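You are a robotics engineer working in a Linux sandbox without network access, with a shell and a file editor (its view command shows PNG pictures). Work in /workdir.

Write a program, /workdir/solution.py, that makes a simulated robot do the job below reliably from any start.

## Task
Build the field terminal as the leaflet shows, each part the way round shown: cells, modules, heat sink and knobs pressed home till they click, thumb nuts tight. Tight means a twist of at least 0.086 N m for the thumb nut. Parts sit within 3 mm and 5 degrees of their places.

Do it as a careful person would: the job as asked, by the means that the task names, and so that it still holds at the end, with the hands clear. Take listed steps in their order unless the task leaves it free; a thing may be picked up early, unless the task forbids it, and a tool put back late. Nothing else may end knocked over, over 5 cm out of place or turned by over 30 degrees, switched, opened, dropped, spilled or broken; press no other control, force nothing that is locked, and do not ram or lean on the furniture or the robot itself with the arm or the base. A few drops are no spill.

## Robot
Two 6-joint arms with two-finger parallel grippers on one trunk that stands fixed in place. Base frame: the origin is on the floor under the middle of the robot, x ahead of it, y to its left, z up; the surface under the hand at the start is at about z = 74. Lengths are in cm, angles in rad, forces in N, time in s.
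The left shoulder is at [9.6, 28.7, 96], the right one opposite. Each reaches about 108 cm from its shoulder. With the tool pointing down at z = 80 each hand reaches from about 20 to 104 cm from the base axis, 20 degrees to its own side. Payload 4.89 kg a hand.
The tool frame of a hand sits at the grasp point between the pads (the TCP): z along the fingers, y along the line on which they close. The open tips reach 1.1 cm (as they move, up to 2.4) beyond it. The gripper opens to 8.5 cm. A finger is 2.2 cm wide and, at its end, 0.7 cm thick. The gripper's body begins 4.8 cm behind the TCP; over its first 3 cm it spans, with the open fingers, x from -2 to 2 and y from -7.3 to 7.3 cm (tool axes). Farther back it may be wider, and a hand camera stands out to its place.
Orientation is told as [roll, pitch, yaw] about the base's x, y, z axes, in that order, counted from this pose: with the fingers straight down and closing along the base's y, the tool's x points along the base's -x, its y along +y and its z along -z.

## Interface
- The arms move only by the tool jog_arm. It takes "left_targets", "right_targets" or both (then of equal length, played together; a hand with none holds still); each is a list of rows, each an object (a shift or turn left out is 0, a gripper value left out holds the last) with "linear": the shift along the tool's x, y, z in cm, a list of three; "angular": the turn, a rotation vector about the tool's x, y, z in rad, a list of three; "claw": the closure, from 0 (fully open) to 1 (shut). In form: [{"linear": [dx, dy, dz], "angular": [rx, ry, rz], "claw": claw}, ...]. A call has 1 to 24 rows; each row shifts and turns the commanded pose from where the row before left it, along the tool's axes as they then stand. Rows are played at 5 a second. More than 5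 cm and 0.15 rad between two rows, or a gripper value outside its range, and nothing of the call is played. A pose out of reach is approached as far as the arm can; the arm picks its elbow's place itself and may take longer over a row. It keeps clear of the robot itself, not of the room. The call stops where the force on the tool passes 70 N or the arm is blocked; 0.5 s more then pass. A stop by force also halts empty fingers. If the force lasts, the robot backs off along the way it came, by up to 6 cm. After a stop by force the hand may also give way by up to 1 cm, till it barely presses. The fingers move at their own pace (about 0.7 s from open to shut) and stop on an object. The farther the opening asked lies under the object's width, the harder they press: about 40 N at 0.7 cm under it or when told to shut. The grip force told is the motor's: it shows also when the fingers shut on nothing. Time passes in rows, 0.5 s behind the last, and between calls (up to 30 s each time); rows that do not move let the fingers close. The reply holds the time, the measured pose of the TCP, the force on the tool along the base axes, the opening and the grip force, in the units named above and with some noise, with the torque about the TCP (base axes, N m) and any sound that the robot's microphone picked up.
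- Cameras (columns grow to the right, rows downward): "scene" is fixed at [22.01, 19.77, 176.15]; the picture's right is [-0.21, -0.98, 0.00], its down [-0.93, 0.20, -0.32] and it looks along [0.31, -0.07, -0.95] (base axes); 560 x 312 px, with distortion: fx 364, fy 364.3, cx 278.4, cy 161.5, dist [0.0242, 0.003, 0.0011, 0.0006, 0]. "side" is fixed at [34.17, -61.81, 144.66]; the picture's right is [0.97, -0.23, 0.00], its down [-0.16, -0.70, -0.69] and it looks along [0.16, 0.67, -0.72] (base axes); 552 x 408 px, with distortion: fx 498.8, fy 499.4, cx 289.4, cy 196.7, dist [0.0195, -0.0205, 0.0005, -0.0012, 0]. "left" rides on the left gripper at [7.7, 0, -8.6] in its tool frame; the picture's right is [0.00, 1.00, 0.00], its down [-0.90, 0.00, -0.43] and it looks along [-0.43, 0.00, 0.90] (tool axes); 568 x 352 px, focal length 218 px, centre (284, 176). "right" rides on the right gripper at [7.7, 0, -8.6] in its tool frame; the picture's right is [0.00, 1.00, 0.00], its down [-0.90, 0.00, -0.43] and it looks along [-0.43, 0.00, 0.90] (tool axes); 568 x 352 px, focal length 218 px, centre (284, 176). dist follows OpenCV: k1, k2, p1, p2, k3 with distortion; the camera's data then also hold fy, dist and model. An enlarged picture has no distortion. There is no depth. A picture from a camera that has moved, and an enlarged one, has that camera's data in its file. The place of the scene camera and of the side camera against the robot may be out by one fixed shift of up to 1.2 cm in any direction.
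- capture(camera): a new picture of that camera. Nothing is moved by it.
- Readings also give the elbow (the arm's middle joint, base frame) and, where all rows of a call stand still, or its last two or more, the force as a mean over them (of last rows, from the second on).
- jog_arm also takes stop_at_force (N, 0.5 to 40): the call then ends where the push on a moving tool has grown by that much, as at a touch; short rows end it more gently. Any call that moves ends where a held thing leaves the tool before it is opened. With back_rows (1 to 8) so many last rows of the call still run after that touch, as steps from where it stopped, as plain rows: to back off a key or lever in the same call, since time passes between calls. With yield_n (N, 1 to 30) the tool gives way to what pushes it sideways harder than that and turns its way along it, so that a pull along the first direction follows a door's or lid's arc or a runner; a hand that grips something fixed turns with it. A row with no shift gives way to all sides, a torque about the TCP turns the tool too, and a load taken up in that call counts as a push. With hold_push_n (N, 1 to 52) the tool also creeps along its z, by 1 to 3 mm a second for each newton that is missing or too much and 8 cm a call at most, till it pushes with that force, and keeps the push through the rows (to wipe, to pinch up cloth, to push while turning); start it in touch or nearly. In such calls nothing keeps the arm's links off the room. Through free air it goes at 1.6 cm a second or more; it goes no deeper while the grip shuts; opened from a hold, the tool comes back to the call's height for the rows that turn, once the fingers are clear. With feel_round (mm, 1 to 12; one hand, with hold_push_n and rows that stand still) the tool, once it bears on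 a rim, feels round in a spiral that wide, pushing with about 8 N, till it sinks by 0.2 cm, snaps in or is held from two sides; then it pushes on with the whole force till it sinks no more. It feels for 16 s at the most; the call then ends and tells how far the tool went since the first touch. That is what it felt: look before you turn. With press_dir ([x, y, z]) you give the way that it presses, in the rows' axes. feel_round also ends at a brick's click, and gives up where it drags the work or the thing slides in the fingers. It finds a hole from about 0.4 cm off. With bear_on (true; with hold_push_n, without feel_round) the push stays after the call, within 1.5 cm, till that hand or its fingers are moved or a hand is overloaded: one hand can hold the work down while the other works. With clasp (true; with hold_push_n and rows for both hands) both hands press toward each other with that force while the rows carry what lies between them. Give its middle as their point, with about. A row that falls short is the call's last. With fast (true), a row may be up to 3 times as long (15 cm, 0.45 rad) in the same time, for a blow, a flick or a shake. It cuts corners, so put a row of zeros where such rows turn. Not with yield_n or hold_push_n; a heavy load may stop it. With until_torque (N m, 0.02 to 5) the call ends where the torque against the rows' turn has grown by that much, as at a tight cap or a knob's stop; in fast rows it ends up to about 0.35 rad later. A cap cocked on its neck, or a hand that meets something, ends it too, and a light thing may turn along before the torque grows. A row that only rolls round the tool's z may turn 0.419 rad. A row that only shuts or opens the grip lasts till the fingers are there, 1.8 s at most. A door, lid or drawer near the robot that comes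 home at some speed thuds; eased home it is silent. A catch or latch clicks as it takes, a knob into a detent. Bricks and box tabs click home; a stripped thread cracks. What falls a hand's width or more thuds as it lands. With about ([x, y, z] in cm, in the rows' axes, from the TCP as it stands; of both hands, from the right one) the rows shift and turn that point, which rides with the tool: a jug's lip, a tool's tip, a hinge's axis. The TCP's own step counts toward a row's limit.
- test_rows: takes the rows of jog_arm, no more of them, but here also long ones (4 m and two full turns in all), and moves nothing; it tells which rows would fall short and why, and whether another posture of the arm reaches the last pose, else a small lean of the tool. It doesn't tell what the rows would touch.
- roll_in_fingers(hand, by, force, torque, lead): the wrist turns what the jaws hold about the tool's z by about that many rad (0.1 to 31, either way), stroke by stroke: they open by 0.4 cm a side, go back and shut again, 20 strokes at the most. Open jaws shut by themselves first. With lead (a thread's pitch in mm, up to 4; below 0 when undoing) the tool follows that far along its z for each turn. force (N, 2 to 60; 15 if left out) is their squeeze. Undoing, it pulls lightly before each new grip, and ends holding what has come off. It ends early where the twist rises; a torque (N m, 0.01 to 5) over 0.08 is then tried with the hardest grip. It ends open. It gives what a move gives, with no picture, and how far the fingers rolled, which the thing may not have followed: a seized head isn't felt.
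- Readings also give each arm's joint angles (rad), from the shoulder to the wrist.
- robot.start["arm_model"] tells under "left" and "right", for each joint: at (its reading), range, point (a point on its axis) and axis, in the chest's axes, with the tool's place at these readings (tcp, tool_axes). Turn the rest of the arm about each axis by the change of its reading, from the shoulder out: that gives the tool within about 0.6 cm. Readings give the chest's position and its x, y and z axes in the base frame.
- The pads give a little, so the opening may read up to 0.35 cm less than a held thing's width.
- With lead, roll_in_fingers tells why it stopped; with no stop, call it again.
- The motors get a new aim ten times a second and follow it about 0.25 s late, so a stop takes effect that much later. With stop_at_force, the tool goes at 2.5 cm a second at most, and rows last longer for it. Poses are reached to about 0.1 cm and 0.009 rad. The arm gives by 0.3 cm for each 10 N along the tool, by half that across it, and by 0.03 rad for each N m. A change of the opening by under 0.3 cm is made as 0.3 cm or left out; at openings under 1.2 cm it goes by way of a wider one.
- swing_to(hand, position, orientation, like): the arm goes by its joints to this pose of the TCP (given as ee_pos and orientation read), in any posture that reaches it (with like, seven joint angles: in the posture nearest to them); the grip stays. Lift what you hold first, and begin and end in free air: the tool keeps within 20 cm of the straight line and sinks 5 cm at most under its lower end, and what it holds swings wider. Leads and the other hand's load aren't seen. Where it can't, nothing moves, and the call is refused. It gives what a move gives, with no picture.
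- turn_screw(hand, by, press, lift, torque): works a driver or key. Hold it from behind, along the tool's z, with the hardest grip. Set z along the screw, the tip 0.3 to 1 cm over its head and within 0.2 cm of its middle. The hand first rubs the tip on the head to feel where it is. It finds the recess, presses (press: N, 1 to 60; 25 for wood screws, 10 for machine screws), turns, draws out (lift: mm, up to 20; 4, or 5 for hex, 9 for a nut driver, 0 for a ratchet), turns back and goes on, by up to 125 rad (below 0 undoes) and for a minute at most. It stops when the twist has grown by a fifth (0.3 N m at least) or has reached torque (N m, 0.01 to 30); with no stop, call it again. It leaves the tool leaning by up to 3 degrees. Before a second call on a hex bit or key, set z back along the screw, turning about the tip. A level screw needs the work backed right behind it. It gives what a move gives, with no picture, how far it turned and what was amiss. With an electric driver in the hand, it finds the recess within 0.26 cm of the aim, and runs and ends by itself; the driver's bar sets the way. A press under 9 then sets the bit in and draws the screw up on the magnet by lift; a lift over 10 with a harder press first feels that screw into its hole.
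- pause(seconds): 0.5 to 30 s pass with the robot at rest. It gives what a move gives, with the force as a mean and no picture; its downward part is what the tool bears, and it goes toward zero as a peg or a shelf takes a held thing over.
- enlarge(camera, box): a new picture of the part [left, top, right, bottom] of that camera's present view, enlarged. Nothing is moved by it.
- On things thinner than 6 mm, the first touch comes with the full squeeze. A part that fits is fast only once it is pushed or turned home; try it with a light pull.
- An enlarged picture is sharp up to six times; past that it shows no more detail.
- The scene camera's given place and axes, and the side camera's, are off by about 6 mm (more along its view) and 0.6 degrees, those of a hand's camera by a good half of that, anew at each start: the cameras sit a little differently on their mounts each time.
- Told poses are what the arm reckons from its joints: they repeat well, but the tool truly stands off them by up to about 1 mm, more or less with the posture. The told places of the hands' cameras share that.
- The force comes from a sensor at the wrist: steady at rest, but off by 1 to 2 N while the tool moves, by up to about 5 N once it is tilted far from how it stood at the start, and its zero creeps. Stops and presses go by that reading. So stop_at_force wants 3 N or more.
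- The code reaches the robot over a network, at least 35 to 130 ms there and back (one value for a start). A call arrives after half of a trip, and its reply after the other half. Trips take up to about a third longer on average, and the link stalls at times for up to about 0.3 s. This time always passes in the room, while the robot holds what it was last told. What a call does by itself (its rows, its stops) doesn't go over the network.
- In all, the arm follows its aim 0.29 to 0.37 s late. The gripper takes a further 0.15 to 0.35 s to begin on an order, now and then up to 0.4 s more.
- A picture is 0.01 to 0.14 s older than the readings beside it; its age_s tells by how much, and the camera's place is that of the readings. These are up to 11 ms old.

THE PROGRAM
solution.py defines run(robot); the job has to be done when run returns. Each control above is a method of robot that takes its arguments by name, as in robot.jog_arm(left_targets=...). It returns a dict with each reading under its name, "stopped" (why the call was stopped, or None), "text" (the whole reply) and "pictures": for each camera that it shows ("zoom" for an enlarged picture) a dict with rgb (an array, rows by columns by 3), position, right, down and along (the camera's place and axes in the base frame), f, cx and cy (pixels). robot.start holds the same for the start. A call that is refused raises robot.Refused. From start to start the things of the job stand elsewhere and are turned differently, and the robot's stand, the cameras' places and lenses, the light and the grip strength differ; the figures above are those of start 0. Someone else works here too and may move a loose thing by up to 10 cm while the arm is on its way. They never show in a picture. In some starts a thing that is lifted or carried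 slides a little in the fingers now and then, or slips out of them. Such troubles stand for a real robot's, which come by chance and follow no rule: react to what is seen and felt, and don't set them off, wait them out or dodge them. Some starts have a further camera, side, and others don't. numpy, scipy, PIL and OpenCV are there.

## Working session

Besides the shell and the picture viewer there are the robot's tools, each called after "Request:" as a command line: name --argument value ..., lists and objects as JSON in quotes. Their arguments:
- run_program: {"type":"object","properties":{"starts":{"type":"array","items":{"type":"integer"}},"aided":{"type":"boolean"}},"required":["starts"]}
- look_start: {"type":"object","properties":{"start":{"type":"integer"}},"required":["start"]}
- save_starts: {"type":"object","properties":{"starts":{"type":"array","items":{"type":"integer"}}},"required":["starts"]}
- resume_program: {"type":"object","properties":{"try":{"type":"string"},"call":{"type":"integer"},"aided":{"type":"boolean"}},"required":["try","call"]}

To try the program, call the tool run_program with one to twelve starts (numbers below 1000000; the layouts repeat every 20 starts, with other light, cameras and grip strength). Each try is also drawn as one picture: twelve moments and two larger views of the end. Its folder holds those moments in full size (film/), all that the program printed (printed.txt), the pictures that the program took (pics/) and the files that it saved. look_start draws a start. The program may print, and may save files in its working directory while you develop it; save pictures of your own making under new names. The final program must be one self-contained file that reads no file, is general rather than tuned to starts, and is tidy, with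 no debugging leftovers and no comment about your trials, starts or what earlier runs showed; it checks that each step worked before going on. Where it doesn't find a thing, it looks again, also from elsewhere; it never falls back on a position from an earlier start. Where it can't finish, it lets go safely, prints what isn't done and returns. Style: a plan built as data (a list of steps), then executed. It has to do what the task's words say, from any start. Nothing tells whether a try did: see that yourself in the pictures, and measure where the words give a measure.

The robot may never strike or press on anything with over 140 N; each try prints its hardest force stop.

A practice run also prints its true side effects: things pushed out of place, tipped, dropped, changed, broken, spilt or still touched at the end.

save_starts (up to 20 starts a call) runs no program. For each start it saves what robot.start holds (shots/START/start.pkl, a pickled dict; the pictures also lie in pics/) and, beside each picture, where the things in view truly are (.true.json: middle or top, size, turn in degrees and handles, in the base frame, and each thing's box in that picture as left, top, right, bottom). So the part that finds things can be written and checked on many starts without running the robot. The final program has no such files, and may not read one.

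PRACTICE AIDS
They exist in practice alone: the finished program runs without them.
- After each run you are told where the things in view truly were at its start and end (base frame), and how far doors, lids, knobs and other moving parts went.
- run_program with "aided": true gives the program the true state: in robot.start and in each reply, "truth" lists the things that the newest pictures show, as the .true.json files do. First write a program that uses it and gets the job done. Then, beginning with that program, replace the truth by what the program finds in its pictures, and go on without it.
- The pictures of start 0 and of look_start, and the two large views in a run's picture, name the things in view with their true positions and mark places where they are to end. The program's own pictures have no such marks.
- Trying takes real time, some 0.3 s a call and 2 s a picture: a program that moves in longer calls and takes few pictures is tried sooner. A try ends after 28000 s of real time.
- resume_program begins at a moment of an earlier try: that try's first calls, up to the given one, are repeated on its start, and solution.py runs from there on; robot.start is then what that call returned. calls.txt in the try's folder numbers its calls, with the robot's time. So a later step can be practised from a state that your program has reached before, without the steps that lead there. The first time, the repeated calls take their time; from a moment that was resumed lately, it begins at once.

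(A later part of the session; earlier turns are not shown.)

```bash
cd /workdir; cat dev/p4_room.py dev/p5_hand.py dev/p6_plan.py dev/p7_bench.py | head -c 29500
```

```text
# ----------------------------------------------------------------------------
# What stands on the bench: heights from pictures taken at different places
# ----------------------------------------------------------------------------

def tall_points(views):
    """Points well above the bench on whose height the views agree."""
    heights = np.arange(TABLE, TABLE + 26, 0.4)
    patch = 1.6 * np.stack(np.meshgrid(np.arange(-2, 3), np.arange(-2, 3)), -1).reshape(-1, 2)
    greys = [np.log(cv2.GaussianBlur(view.rgb.astype(np.float32), (0, 0), 1.0).mean(2) + 20) for view in views]

    def pattern(grey, pixels):
        values = lookup(grey, pixels)[..., 0]
        values = values - values.mean(-1, keepdims=True)
        return values / np.sqrt((values ** 2).sum(-1, keepdims=True) + 0.002)

    found = []
    for view, grey in zip(views, greys):
        slope = np.hypot(*np.gradient(grey))
        rows, columns = np.nonzero((slope > 0.012) & (slope == cv2.dilate(slope, np.ones((7, 7), np.uint8))))
        pixels = np.c_[columns, rows][view.inside(np.c_[columns, rows], 4)]
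        pixels = pixels[view.shown(pixels)]
        if not len(pixels):
            continue
        own = pattern(grey, pixels[:, None] + patch)
        rays = view.rays((pixels[:, None] + patch).reshape(-1, 2)).reshape(len(pixels), 1, -1, 3)
        steps = rays / np.minimum(rays[..., 2:], -1e-3) * (heights - view.pose[2, 3])[:, None, None]
        points = (view.pose[:3, 3] + steps).astype(np.float32)
        middles = points[:, :, len(patch) // 2]
        total, count = np.zeros(middles.shape[:2]), np.zeros(middles.shape[:2])
        for other, other_grey in zip(views, greys):
            if other is not view:
                seen = other.shown(other.project(middles))
                if seen.any():
                    match = (pattern(other_grey, other.project(points[seen])) * own[np.nonzero(seen)[0]]).sum(-1)
                    total[seen] += np.maximum(match, 0)
                    count += seen
        score = total / 2
        best = score.argmax(1)
        rival = np.where(np.abs(heights - heights[best, None]) > 2.5, score, 0).max(1)
        judged = count[:, 0] > 0
        sure = judged & (score.max(1) > 0.8) & (score.max(1) > rival + 0.1) & (heights[best] > TABLE + 2.5)
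        found.append(middles[sure, best[sure]])
    found = np.vstack(found) if found else np.zeros((0, 3))
    return found[cKDTree(found).query_ball_point(found, 2.0, return_length=True) >= 4]


def leaflet_points(points):
    """The whole of the leaflets on which some of these points lie. They lean back, so their tops go unseen."""
    uphill = np.array([0.5, 0.0, 0.866])
    feet = points - uphill * (points[:, 2:] - TABLE) / uphill[2]
    squeezed = feet[:, :2] / (0.8, 5.0)
    heights = [points[near, 2] for near in cKDTree(squeezed).query_ball_point(squeezed, 1.0)]
    on_board = np.array([len(z) >= 20 and len(np.unique(z // 0.8)) >= 7 and np.ptp(np.percentile(z, (25, 75))) > 2
                         for z in heights], bool)
    steps = [length * uphill + (0, side, 0) for length in np.arange(0, 33, 0.5) for side in (-0.5, 0.5)]
    return (feet[on_board, None] + np.array(steps)).reshape(-1, 3)


def hand_balls(opening):
    """The gripper, its camera and the wrist as balls (x, y, z, radius) in the tool frame."""
    tip, y = tip_reach(opening), opening / 2
    elbow = -6.2 - 0.3 * opening
    finger = [(x, y + 0.35, tip - 0.35, 0.35) for x in (-0.8, 0, 0.8)]
    finger += [(x, y + 0.63, tip - height, 0.63) for x in (-0.5, 0.5) for height in (1.15, 2.1)]
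    finger += [(0, y + 0.9, tip - 3.1, 1.15), (0, y + 1.9, tip - 4.8, 1.4), (0, y / 2 + 4.2, (tip - 5 + elbow) / 2, 1.0),
               (0, 5.6 + 0.1 * y, elbow, 1.1), (0, y / 2 + 1, -5, 2.0)]
    body = [(0, 0, -9, 3.4), (0, 0, -13, 3.9), (7.7, 0, -10.5, 2.4), (4.5, 0, -12, 2.2), (-3.8, 0, -10.7, 2.1),
            (0, 0, -18, 4.3), (0, 0, -25, 5.5)]
    return np.array(finger + [(x, -y, z, r) for x, y, z, r in finger] + body)


class Skyline:
    """How far a point is from the columns under the tall points."""
    CORNER, CELL, COUNT = np.array([10.0, -80.0, TABLE]), 0.7, (160, 230, 56)

    def __init__(self, points):
        tops = np.full(self.COUNT[:2], -1)
        cells = np.round((points - self.CORNER) / self.CELL).astype(int)
        cells = cells[((cells >= 0) & (cells < self.COUNT)).all(1)]
        np.maximum.at(tops, (cells[:, 0], cells[:, 1]), cells[:, 2])
        tops = ndimage.grey_closing(tops, size=7)
        tops[0, 0] = 0
        self.gaps = self.CELL * ndimage.distance_transform_edt(np.arange(self.COUNT[2]) > tops[..., None]).astype(np.float32)

    def gap(self, points):
        cells = np.moveaxis((points - self.CORNER) / self.CELL, -1, 0)
        return ndimage.map_coordinates(self.gaps, cells, order=1, mode='nearest')


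def box_gap(points, pose, bounds):
    local = apply(inv(pose), points)
    return np.linalg.norm(np.maximum(np.maximum(bounds.min(0) - local, local - bounds.max(0)), 0), axis=-1)
# ----------------------------------------------------------------------------
# The hands
# ----------------------------------------------------------------------------

CAMERA = np.array([7.7, 0.0, -8.6])
CAMERA_TILT = 0.445
FULL_OPEN = 8.5


class Trouble(Exception):
    """Something did not go as planned, and may be tried again."""


class Stuck(Exception):
    """The work can't go on."""


def tool_at(x, y, z, yaw=0.0, pitch=0.0):
    return shift(x, y, z) @ turn(z=yaw) @ turn(y=pitch) @ DOWN


def camera_at(x, y, z, yaw=0.0, pitch=0.0):
    return tool_at(x, y, z, yaw, pitch) @ shift(*-CAMERA)


class Hand:
    def __init__(self, robot, side, sounds):
        self.robot, self.side, self.sounds = robot, side, sounds
        self.sign = 1 if side == 'left' else -1
        self.base = apply(shift(*robot.start['chest position']), robot.start['arm_model'][side]['point'][0])
        self.rest = tool_at(40, self.sign * 52, 106)
        self.mount = np.eye(4)
        self.load, self.bumped = None, False
        self.read(robot.start)
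        self.aim = self.pose

    def call(self, control, **arguments):
        try:
            return getattr(self.robot, control)(**arguments)
        except self.robot.Refused as refusal:
            raise Trouble(f'{control} was refused: {refusal}') from refusal

    def read(self, reply):
        self.pose = shift(*reply[self.side + '_ee_pos'])
        self.pose[:3, :3] = Rotation.from_euler('xyz', reply[self.side + '_orientation']).as_matrix() @ DOWN[:3, :3]
        self.force = np.array(reply[self.side + '_ft_force'])
        self.opening = reply[self.side + '_grip_width']
        self.squeeze = reply[self.side + '_gripper_force']
        self.stopped = reply['stopped']
        if reply.get('heard'):
            self.sounds.append(str(reply['heard']))

    def wrist_middle(self, place):
        """The yaw at which the last joint stands in the middle of its range."""
        out = (place - self.base)[:2]
        return np.arctan2(out[1], out[0]) + self.sign * np.arcsin(13.3 / max(np.linalg.norm(out), 14.0))

    def yaw_of(self, pose):
        middle = self.wrist_middle(pose[:3, 3])
        return middle + wrap(heading(pose @ DOWN) - middle)

    def wrist_spare(self, pose):
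        return 3.05 - abs(self.yaw_of(pose) - self.wrist_middle(pose[:3, 3]))

    def reaches(self, pose):
        wrist = apply(pose, (0, 0, -24.2)) - self.base
        out = np.sqrt(max(wrist[0] ** 2 + wrist[1] ** 2 - 13.3 ** 2, 0))
        return out > 18 and np.hypot(out - 9.5, wrist[2]) < 81 and self.wrist_spare(pose) > 0

    def play(self, poses, opening=None, rest=1, **options):
        """Plays one row for each pose and then `rest` still ones. False if the call was stopped."""
        poses = list(poses) + [poses[-1] if len(poses) else self.aim] * rest
        for first in range(0, len(poses), 24):
            rows, path = [], [self.aim] + poses[first:first + 24]
            for before, after in zip(path, path[1:]):
                step = inv(before) @ after
                rows.append({'linear': step[:3, 3].round(5).tolist(), 'angular': rotvec(step).round(6).tolist()})
            if opening is not None:
                rows[0]['claw'] = float(np.clip(1 - opening / FULL_OPEN, 0, 1))
            self.read(self.call('jog_arm', **{self.side + '_targets': rows}, **options))
            self.aim = path[-1]
            if self.stopped or 'hold_push_n' in options:
                self.settle(0.0)
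            if self.stopped:
                return False
        return True

    def settle(self, slack=0.2):
        """Takes the measured pose for the commanded one where the two have come apart."""
        self.aim = self.aim.copy()
        if np.linalg.norm((self.aim - self.pose)[:3, 3]) > slack:
            self.aim[:3, 3] = self.pose[:3, 3]
        if np.linalg.norm(rotvec(self.aim @ inv(self.pose))) > 0.015:
            self.aim[:3, :3] = self.pose[:3, :3]

    def line(self, start, goal, stride=4.5):
        """Poses along a straight, eased move; the wrist turns the way that its range allows."""
        yaws = np.array([self.yaw_of(start), self.yaw_of(goal)])
        leans = np.array([rotvec(turn(z=-yaw) @ pose @ DOWN) for yaw, pose in zip(yaws, (start, goal))])
        swing = abs(yaws[1] - yaws[0]) + np.linalg.norm(leans[1] - leans[0])
        count = int(np.ceil(max(np.linalg.norm(goal[:3, 3] - start[:3, 3]) / stride, swing / 0.145, 1e-3)))
        pace = np.r_[0.3, 0.7, np.ones(count - 1), 0.7, 0.3] if count > 2 else np.ones(count)
        return [shift(*(start[:3, 3] + s * (goal[:3, 3] - start[:3, 3]))) @ turn(z=yaws[0] + s * (yaws[1] - yaws[0]))
                @ turn(*(leans[0] + s * (leans[1] - leans[0]))) @ DOWN for s in np.cumsum(pace) / pace.sum()]

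    def move(self, *goals, opening=None, stride=4.5, rest=2, **options):
        poses, start = [], self.aim
        for goal in goals:
            poses += self.line(start, goal, stride)
            start = goal
        if not self.play(poses, opening, rest, **options):
            self.bumped = self.bumped or 'left the tool' not in self.stopped
            raise Trouble(f'the {self.side} arm was stopped: {self.stopped}')
        if rest >= 2:
            self.settle()

    def feel(self, goal, force=8, stride=0.5, rest=0):
        """Moves gently towards the goal. False if something was touched on the way."""
        return self.play(self.line(self.aim, goal, stride), rest=rest, stop_at_force=force)

    def fingers(self, opening):
        self.play([], opening, rest=4)

    def holding(self):
        return self.load is not None and self.squeeze > 8 and -0.45 < self.opening - self.load.grip.width < 0.18

    def part(self):
        """Where the held part is."""
        return self.pose @ self.load.pose

    def clutter(self):
        return [(gripper_shape(self.opening), self.pose)]

    def look(self, points=None, margin=12):
        """A picture of this hand's camera, enlarged to show these points."""
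        if points is None:
            return View(self.call('capture', camera=self.side)['pictures'][self.side], self.mount, self.clutter())
        lens = self.pose @ shift(*CAMERA) @ turn(y=-CAMERA_TILT) @ turn(z=np.pi / 2) @ self.mount
        local = apply(inv(lens), points)
        pixels = (284, 176) + 218.2 * local[:, :2] / np.maximum(local[:, 2:], 1.0)
        return self.look_at_box(*(pixels.min(0) - margin), *(pixels.max(0) + margin))

    def look_at_box(self, left, top, right, bottom):
        width = np.clip(max(right - left, (bottom - top) * 568 / 352), 95, 568)
        size = np.array([width, width * 352 / 568])
        corner = np.clip(np.array([left + right, top + bottom]) / 2 - size / 2, 0, (568, 352) - size)
        area = [int(round(v)) for v in (*corner, *(corner + size))]
        picture = self.call('enlarge', camera=self.side, box=area)['pictures']['zoom']
        return View(picture, self.mount, self.clutter())
# ----------------------------------------------------------------------------
# The plan
# ----------------------------------------------------------------------------

@dataclass(frozen=True)
class Grip:
    """A way to hold a part: the tool's turn about the part's z, the part's width between the pads, the height of
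    the fingertips over what it rests on, and the tool's lean about the closing line. With a grip that `fits`,
    the part can be put into the case; the others only serve to move it."""
    kind: Kind
    turn: float
    width: float
    tip: float
    fits: bool = True
    offset: float = 0.0
    tumble: int = 0
    lean: float = 0.0
    less: float = 0.0

    def ground(self):
        return shift(y=self.offset) @ self.kind.ground(self.tumble, self.turn)

    def pose(self, above=0.0):
        """The tool in the part's frame."""
        corner = shift(x=-0.7 * np.sign(self.lean), z=above + self.tip + 1.1 * abs(np.sin(self.lean)))
        return self.ground() @ corner @ turn(y=self.lean) @ shift(z=tip_reach(self.width)) @ DOWN

    def resembles(self, other):
        return abs(wrap(self.turn - other.turn)) < 0.4 and (self.tumble, self.lean) == (other.tumble, other.lean)

    def variants(self, pose):
        """This grip for a part that lies so, maybe tipped over: with the tool leaning, and less deep."""
        for tumble in (0, -1, 1, 2) if self.kind.tumbles else (0,):
            if tilt(pose @ replace(self, tumble=tumble).ground()) < 0.97:
                for lean, less in product((0, -0.25, 0.25, -0.5, 0.5) + ((-0.85, 0.85) if tumble else ()), (0, 0.3)):
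                    yield replace(self, tumble=tumble, lean=lean, tip=less + (0.2 if tumble else self.tip), less=less,
                                  fits=self.fits and not tumble and not lean)


def grips(kind, first, count, *more, **named):
    return [Grip(kind, first + k * TURN / count, *more, **named) for k in range(count)]


GRIPS = [*grips(RADIO, TURN / 4, 2, 2.4, 0.17), *grips(RADIO, 0, 2, 3.2, 0.17, fits=False),
         *grips(PROCESSOR, 0, 2, 3.2, 0.17), *grips(PROCESSOR, TURN / 4, 2, 4.2, 0.17, fits=False),
         *grips(CELL, 0, 2, 1.82, 0.38), *grips(CELL, TURN / 4, 2, 6.5, 0.4, fits=False),
         *grips(SPEAKER, 0, 24, 2.6, 0.66),
         *grips(SINK, 0, 4, 2.6, 0.4),
         *grips(DISPLAY, 0, 2, 5.4, 0.2),
         *grips(KEYBOARD, 0, 2, 5.4, 0.2),
         *grips(PLATE, 0, 2, 3.7, -0.1, offset=0.085),
         *grips(KNOB, 0, 24, 1.8, 0.3),
         *grips(NUT, 0, 24, 1.57, 0.33)]


@dataclass(frozen=True)
class Step:
    """One part to fit. Its underside ends at `seat` in the case's frame, and meets its guides `entry` above
    that; `inside` above the seat it is surely in them. It is then laid down, clicked home or screwed tight.
    Where the fingertips would meet the parts below, it is let go at `hang` above the seat."""
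    name: str
    kind: Kind
    seat: tuple
    entry: float
    inside: float
    finish: str
    turns: tuple = (0.0,)
    roll: float = 0.0
    pin: float = 0.0
    hang: float = 0.0


ANY_TURN = tuple(np.arange(12) * TURN / 12)
PLAN = [Step('radio module', RADIO, (2.8, 4.8, FLOOR), 0.37, 0.3, 'click'),
        Step('processor module', PROCESSOR, (-2.3, 4.8, FLOOR), 0.37, 0.3, 'click'),
        Step('front cell', CELL, (0, -6.2, 0.66), 1.27, 0.85, 'click', roll=-0.3),
        Step('back cell', CELL, (0, -3.1, 0.66), 1.27, 0.85, 'click', roll=-0.2),
        Step('speaker', SPEAKER, (0, 0.3, FLOOR), 0.5, 0.25, 'lay', (TURN / 4, -TURN / 4)),
        Step('heat sink', SINK, (-2.0, 4.8, FLOOR + 0.72), 0.3, 0.27, 'click', tuple(np.arange(4) * TURN / 4)),
        Step('display', DISPLAY, (0, 4.1, 2.65), 0.5, 0.22, 'lay', (0, TURN / 2)),
        Step('keyboard', KEYBOARD, (0, -4.1, 2.65), 0.5, 0.22, 'lay'),
        Step('face plate', PLATE, (0, 0, RIM + 0.05), 1.6, 0.7, 'lay', hang=0.4)]
PLAN += [Step(f'knob {n}', KNOB, (x, y, 4.25), SHAFT_TOP - 4.25, 0.45, 'click', ANY_TURN, pin=0.6)
         for n, (x, y) in enumerate(SHAFTS, 1)]
PLAN += [Step(f'thumb nut {n}', NUT, (x, y, 4.2), STUD_TOP - 4.2, 0.6, 'screw', ANY_TURN, pin=0.5)
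         for n, (x, y) in enumerate(STUDS, 1)]
# ----------------------------------------------------------------------------
# What is known of the bench, and free ways across it
# ----------------------------------------------------------------------------

CONFIRMED, URGENT = 2.0, 3.0


@dataclass(eq=False)
class Load:
    """A part between the fingers, its pose in the tool frame, and how often it may yet be tried in this grip."""
    kind: Kind
    grip: Grip
    pose: np.ndarray
    tries: int


@dataclass(eq=False)
class Record:
    """A view to compare later ones with, and where the hand was for it. One of the case has that one's pose."""
    hand: Hand
    tool: np.ndarray
    view: View
    case: np.ndarray = None

    def remoteness(self, point):
        middle = self.view.at_height([self.view.size / 2], TABLE)[0]
        return np.linalg.norm((point - middle)[:2]) - (8 if self.case is not None else 0)


class Bench:
    def __init__(self):
        self.case, self.built, self.done = None, list(CASE.solids), []
        self.spots, self.vacated, self.records = [], [], []
        self.skyline = Skyline(np.zeros((0, 3)))

    def wanted(self):
        return Counter(step.kind for step in PLAN if step not in self.done)

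    def add(self, step):
        self.done.append(step)
        self.built += [solid.moved(shift(*step.seat)) for solid in step.kind.solids]

    def scene(self):
        return [(self.built, self.case)]

    def candidates(self, kind):
        return sorted((spot for spot in self.spots if spot.kind is kind), key=lambda spot: -spot.score)

    def loose(self):
        """The spots that most likely hold the parts still to be fitted."""
        return [spot for kind, count in self.wanted().items() for spot in self.candidates(kind)[:count]]

    def enter(self, spot):
        self.spots = [s for s in self.spots if s.kind is not spot.kind or distance(s.pose, spot.pose) > 1.4] + [spot]

    def known(self, spot):
        """Whether this is a part that is fitted already, or another one that lies where it always did."""
        poses = [self.case @ shift(*step.seat) for step in self.done if step.kind is spot.kind]
        poses += [other.pose for other in self.loose() if other.sure and other.kind is spot.kind]
        return any(np.linalg.norm(apply(pose, spot.kind.middle) - spot.middle) < 1.2 for pose in poses)

    def lose(self, kind, pose):
        """Notes that a part has to be looked for, round this pose."""
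        self.enter(Spot(kind, pose, URGENT, astray=True))

    def take_away(self, spot):
        self.spots.remove(spot)
        if spot.sure:
            self.vacated.append(spot)

    def hidden(self, view, point):
        """Whether the case or something tall stands between the camera and this point."""
        ray = point + np.arange(0, 26, 0.4)[:, None] * unit(view.pose[:3, 3] - point)
        return self.skyline.gap(ray).min() < 0.2 or box_gap(ray, self.case, CASE.look.bounds * (1, 1, 0.7)).min() == 0

    def take_stock(self, stations):
        """Finds the tall things and the loose parts in the views of a survey."""
        tall = np.vstack([tall_points(views) for views in stations])
        tall = tall[(box_gap(tall, self.case, CASE.look.bounds) > 2) & (tall[:, 2] > TABLE + 3.2)]
        self.skyline = Skyline(np.vstack([tall, leaflet_points(tall)]))
        seen = [spot for kind in self.wanted() for spot in kind.sightings(stations, self.hidden) if spot.score > 0.45]
        for spot in seen:
            rivals = [other.score for other in seen if other.kind is not spot.kind
                      and box_gap(spot.pose[:3, 3], other.pose, other.kind.look.bounds) < 0.3 + other.kind.lift]
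            score = spot.score - 2 * (max([spot.score] + rivals) - spot.score)
            if score > 0.45:
                self.spots.append(replace(spot, score=score, sure=score > 0.78))

    def clearance(self, poses, opening, load=None, ignore=None, case=None):
        """The least gap between the hand, at these poses, and the things on the bench.
        The case counts as a closed box unless its solids are given."""
        balls = hand_balls(opening)
        if load:
            balls = np.vstack([balls, np.c_[load.kind.corners(load.pose), np.zeros(8)]])
        points = np.array([apply(pose, balls[:, :3]) for pose in poses])
        gaps = [self.skyline.gap(points)]
        gaps += [box_gap(points, s.pose, s.kind.look.bounds) + 0.2 for s in self.loose() if s.sure and s is not ignore]
        if case:
            gaps.append(case.gap(apply(inv(self.case), points)))
        elif self.case is not None:
            gaps.append(box_gap(points, self.case, CASE.look.bounds * (1, 1, 1.1)) + 0.2)
        return float((np.min(gaps, axis=0) - balls[:, 3]).min())

    def route(self, hand, goal):
        """The least gap on the way to the goal, and waypoints as low and as direct as the things in between allow."""
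        start, routes = hand.aim, []
        ends = min(self.clearance([pose], hand.opening, hand.load) for pose in (start, goal))
        for rise, out, back in sorted(product((0, 4, 9, 15, 22), (0, 6, 13), (0, 6, 13)), key=sum):
            height = min(start[2, 3], goal[2, 3]) + rise
            first, last = (raised(pose, max(height - pose[2, 3], 0)) for pose in (start, goal))
            points = [first, shift(x=-out) @ first, shift(x=-back) @ last, last, goal]
            points = [b for a, b in zip([start] + points, points) if not np.allclose(a, b)] or [goal]
            poses = [pose for a, b in zip([start] + points, points) for pose in hand.line(a, b, 2.0)]
            if all(hand.reaches(pose) for pose in points[:-1]):
                routes.append((self.clearance(poses, hand.opening, hand.load), points))
                if routes[-1][0] > min(2.0, ends - 0.1):
                    break
        return max(routes, key=lambda route: route[0], default=(0, [goal]))

    def free(self, points):
        """Whether the survey showed nothing but the bench at these points."""
        votes = np.zeros(len(points))
        for view in (record.view for record in self.records):
            pixels = view.project(points)
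            votes += view.shown(pixels) * np.where(bare(lookup(balanced(view), pixels)), 1, -1)
        return votes > 0

    def open_place(self, kind, hand):
        """A point of the bench, close to the hand, with room for this part and the fingers."""
        x, y = np.meshgrid(np.arange(36, 76, 1.5), hand.sign * np.arange(-10, 41, 1.5))
        points = np.c_[x.ravel(), y.ravel(), np.full(x.size, TABLE)]
        things = [(self.case, CASE)] + [(spot.pose, spot.kind) for spot in self.loose()]
        room = np.min([box_gap(points, pose, other.look.bounds) for pose, other in things], axis=0) - kind.look.radius
        room = np.minimum(room, self.skyline.gap(points) - 7)
        around = spread_places((0, 0), kind.look.radius + 1.5, 0.7, [0])[:, :3]
        order = np.argsort(np.linalg.norm(points[:, :2] - hand.pose[:2, 3], axis=1) - 15 * np.minimum(room, 4))
        return next((points[i] for i in order if self.free(points[i] + around).all()), points[order[0]])
```

```bash
cd /workdir; cat dev/replay.py dev/x_rec.py dev/build.sh; cat /tmp/n.sh; cat /tmp/ed.py; ls runs | tail -30; df -h /workdir | tail -1
```

```text
"replays a logged run through the program that made it; stop(n) hands over the job at call n"
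import sys,pickle,cv2,numpy as np,os,types
class Halt(BaseException): pass
def replay(run,until=10**9,hook=None):
    src=open(f'/workdir/runs/{run}/solution.py').read(); a=src.index('import pickle, time, traceback'); b=src.find('# practice only: lets')
    src=src[:a]+(src[b:] if b>0 else '')
    M=types.ModuleType('sol'); sys.modules['sol']=M; G=M.__dict__; G['note']=G['note_stock']=lambda *a:None; G['six']=lambda p:np.zeros(6); exec(compile(src,'sol','exec'),G)
    start,L=pickle.load(open(f'/workdir/runs/{run}/log.pkl','rb'))
    class Fake:
        Refused=KeyError; n=0
        def __init__(s): s.start=start
        def __getattr__(s,name):
            def call(**k):
                if s.n>=until: raise Halt
                nm,kk,r=L[s.n]; s.n+=1; assert nm==name,(s.n,nm,name)
                r=dict(r); r['pictures']={c:{**p,'rgb':cv2.imdecode(p['rgb'],1),'n':s.n} for c,p in r['pictures'].items()}; return r
            return call
    V=G['View']; vi=V.__init__; J=[]; ji=G['Job'].__init__; F=Fake()
    def init(s,p,*a): vi(s,p,*a); s.n=p['n']; s.opening=J[0].hand.opening
    def jinit(s,r): ji(s,r); J.append(s)
    V.__init__=init; G['Job'].__init__=jinit
    if hook: hook(G,F,J,L)
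    try: G['run'](F)
    except Halt: pass
    except Exception as e: print('ended',F.n,repr(e)[:200])
    return J[0],G,L
import pickle, time, traceback
class Recorder:
    def __init__(self, robot):
        self.robot, self.start, self.Refused, self.log = robot, robot.start, robot.Refused, []
        self.n = 0; self.t = 0
    def __getattr__(self, name):
        def call(**k):
            if self.n >= CAP: raise SystemError('call cap')
            r = getattr(self.robot, name)(**k); self.n += 1; self.t = r.get('time_s', self.t)
            s = dict(r); s['pictures'] = {c: {**p, 'rgb': cv2.imencode('.png', p['rgb'])[1]} for c, p in r.get('pictures', {}).items()}
            self.log.append((name, k, s))
            if r['stopped'] and not any(w in r['stopped'] for w in ('as far along','twist at the','torque grew')): note('   STOP', r['stopped'][:120])
            if r.get('heard'): note('   HEARD', r['heard'])
            return r
        return call
    def save(self):
        s = {k: v for k, v in self.start.items() if k != 'pictures'}
        pickle.dump((s, self.log), open('log.pkl', 'wb'))
CAP = 1400; REC = None; OUT = open('notes.txt', 'w')
np.set_printoptions(precision=2, suppress=True, linewidth=200)
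def note(*a):
    print(f'[{REC.n} {REC.t:.0f}s]' if REC else '', *[round(float(v), 2) if isinstance(v, (float, np.floating)) else v[:17] if isinstance(v, str) and ('as far along' in v or 'twist at' in v) else v for v in a], file=OUT, flush=True)
def six(p): return np.r_[p[:3, 3], rotvec(p)]
def note_stock(bench):
    for kind, n in bench.wanted().items(): note(kind.name, [(round(float(s.score), 2), *s.pose[:2, 3].round(1).tolist()) for s in bench.candidates(kind)[:n + 1]])
_run = run
def run(robot):
    global REC
    REC = Recorder(robot)
    try: _run(REC)
    except Exception: print(traceback.format_exc()[-900:])
    finally: REC.save()
#!/bin/bash
# usage: build.sh file... : joins the parts into solution.py
cd /workdir; : > solution.py
for f in "$@"; do cat $f >> solution.py; printf '\n\n' >> solution.py; done
python3 -c "import ast;ast.parse(open('solution.py').read())"
#!/bin/bash
# compact notes: n.sh RUN [from] [to]
awk -v a=${2:-0} -v b=${3:-99999} '{n=substr($1,2)+0} n>=a&&n<=b' /workdir/runs/$1/notes.txt | grep -v -E "case \[|align|nearby|at grasp|  load|touch \[|push|close look|  pin|HEARD snap| stray |seated.* (0\.[89][0-9]*|1\.0)$|\[\(" | awk '/closer/{if(last==$1)next; last=$1} /=====/{if($0~prev&&prev!=""){next}; prev=$4" "$5" "$6"$"; sub(/ +\$/,"$",prev)} {print}' | sed -E 's/ +/ /g; s/ [0-9]+s\]/]/' | cut -c1-130
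def sub(f,a,b,n=1):
    s=open(f).read(); assert s.count(a)>=1,(f,a); open(f,'w').write(s.replace(a,b) if n==0 else s.replace(a,b,n))
def between(f,a,b,new):
    s=open(f).read(); i=s.index(a); j=s.index(b,i); open(f,'w').write(s[:i]+new+s[j:])
P={n:f'/workdir/dev/p{n}_{m}.py' for n,m in ((1,'geom'),(2,'models'),(3,'see'),(5,'hand'),(6,'plan'),(7,'bench'),(8,'job'))}; P[4]='/workdir/dev/p4_find.py'; P['r']='/workdir/dev/p4_room.py'
014_start15
014_start17
014_start3
014_start8
015_start15
015_start2
015_start6
015_start8
016_start15
016_start2
016_start3
016_start6
017_start2
017_start4
017_start6
017_start7
017_start8
017_start9
018_start20
018_start21
018_start23
018_start24
018_start25
018_start27
018_start29
018_start30
018_start31
018_start32
018_start33
018_start34
/dev/vda        252G  5.9G   76G   8% /
```

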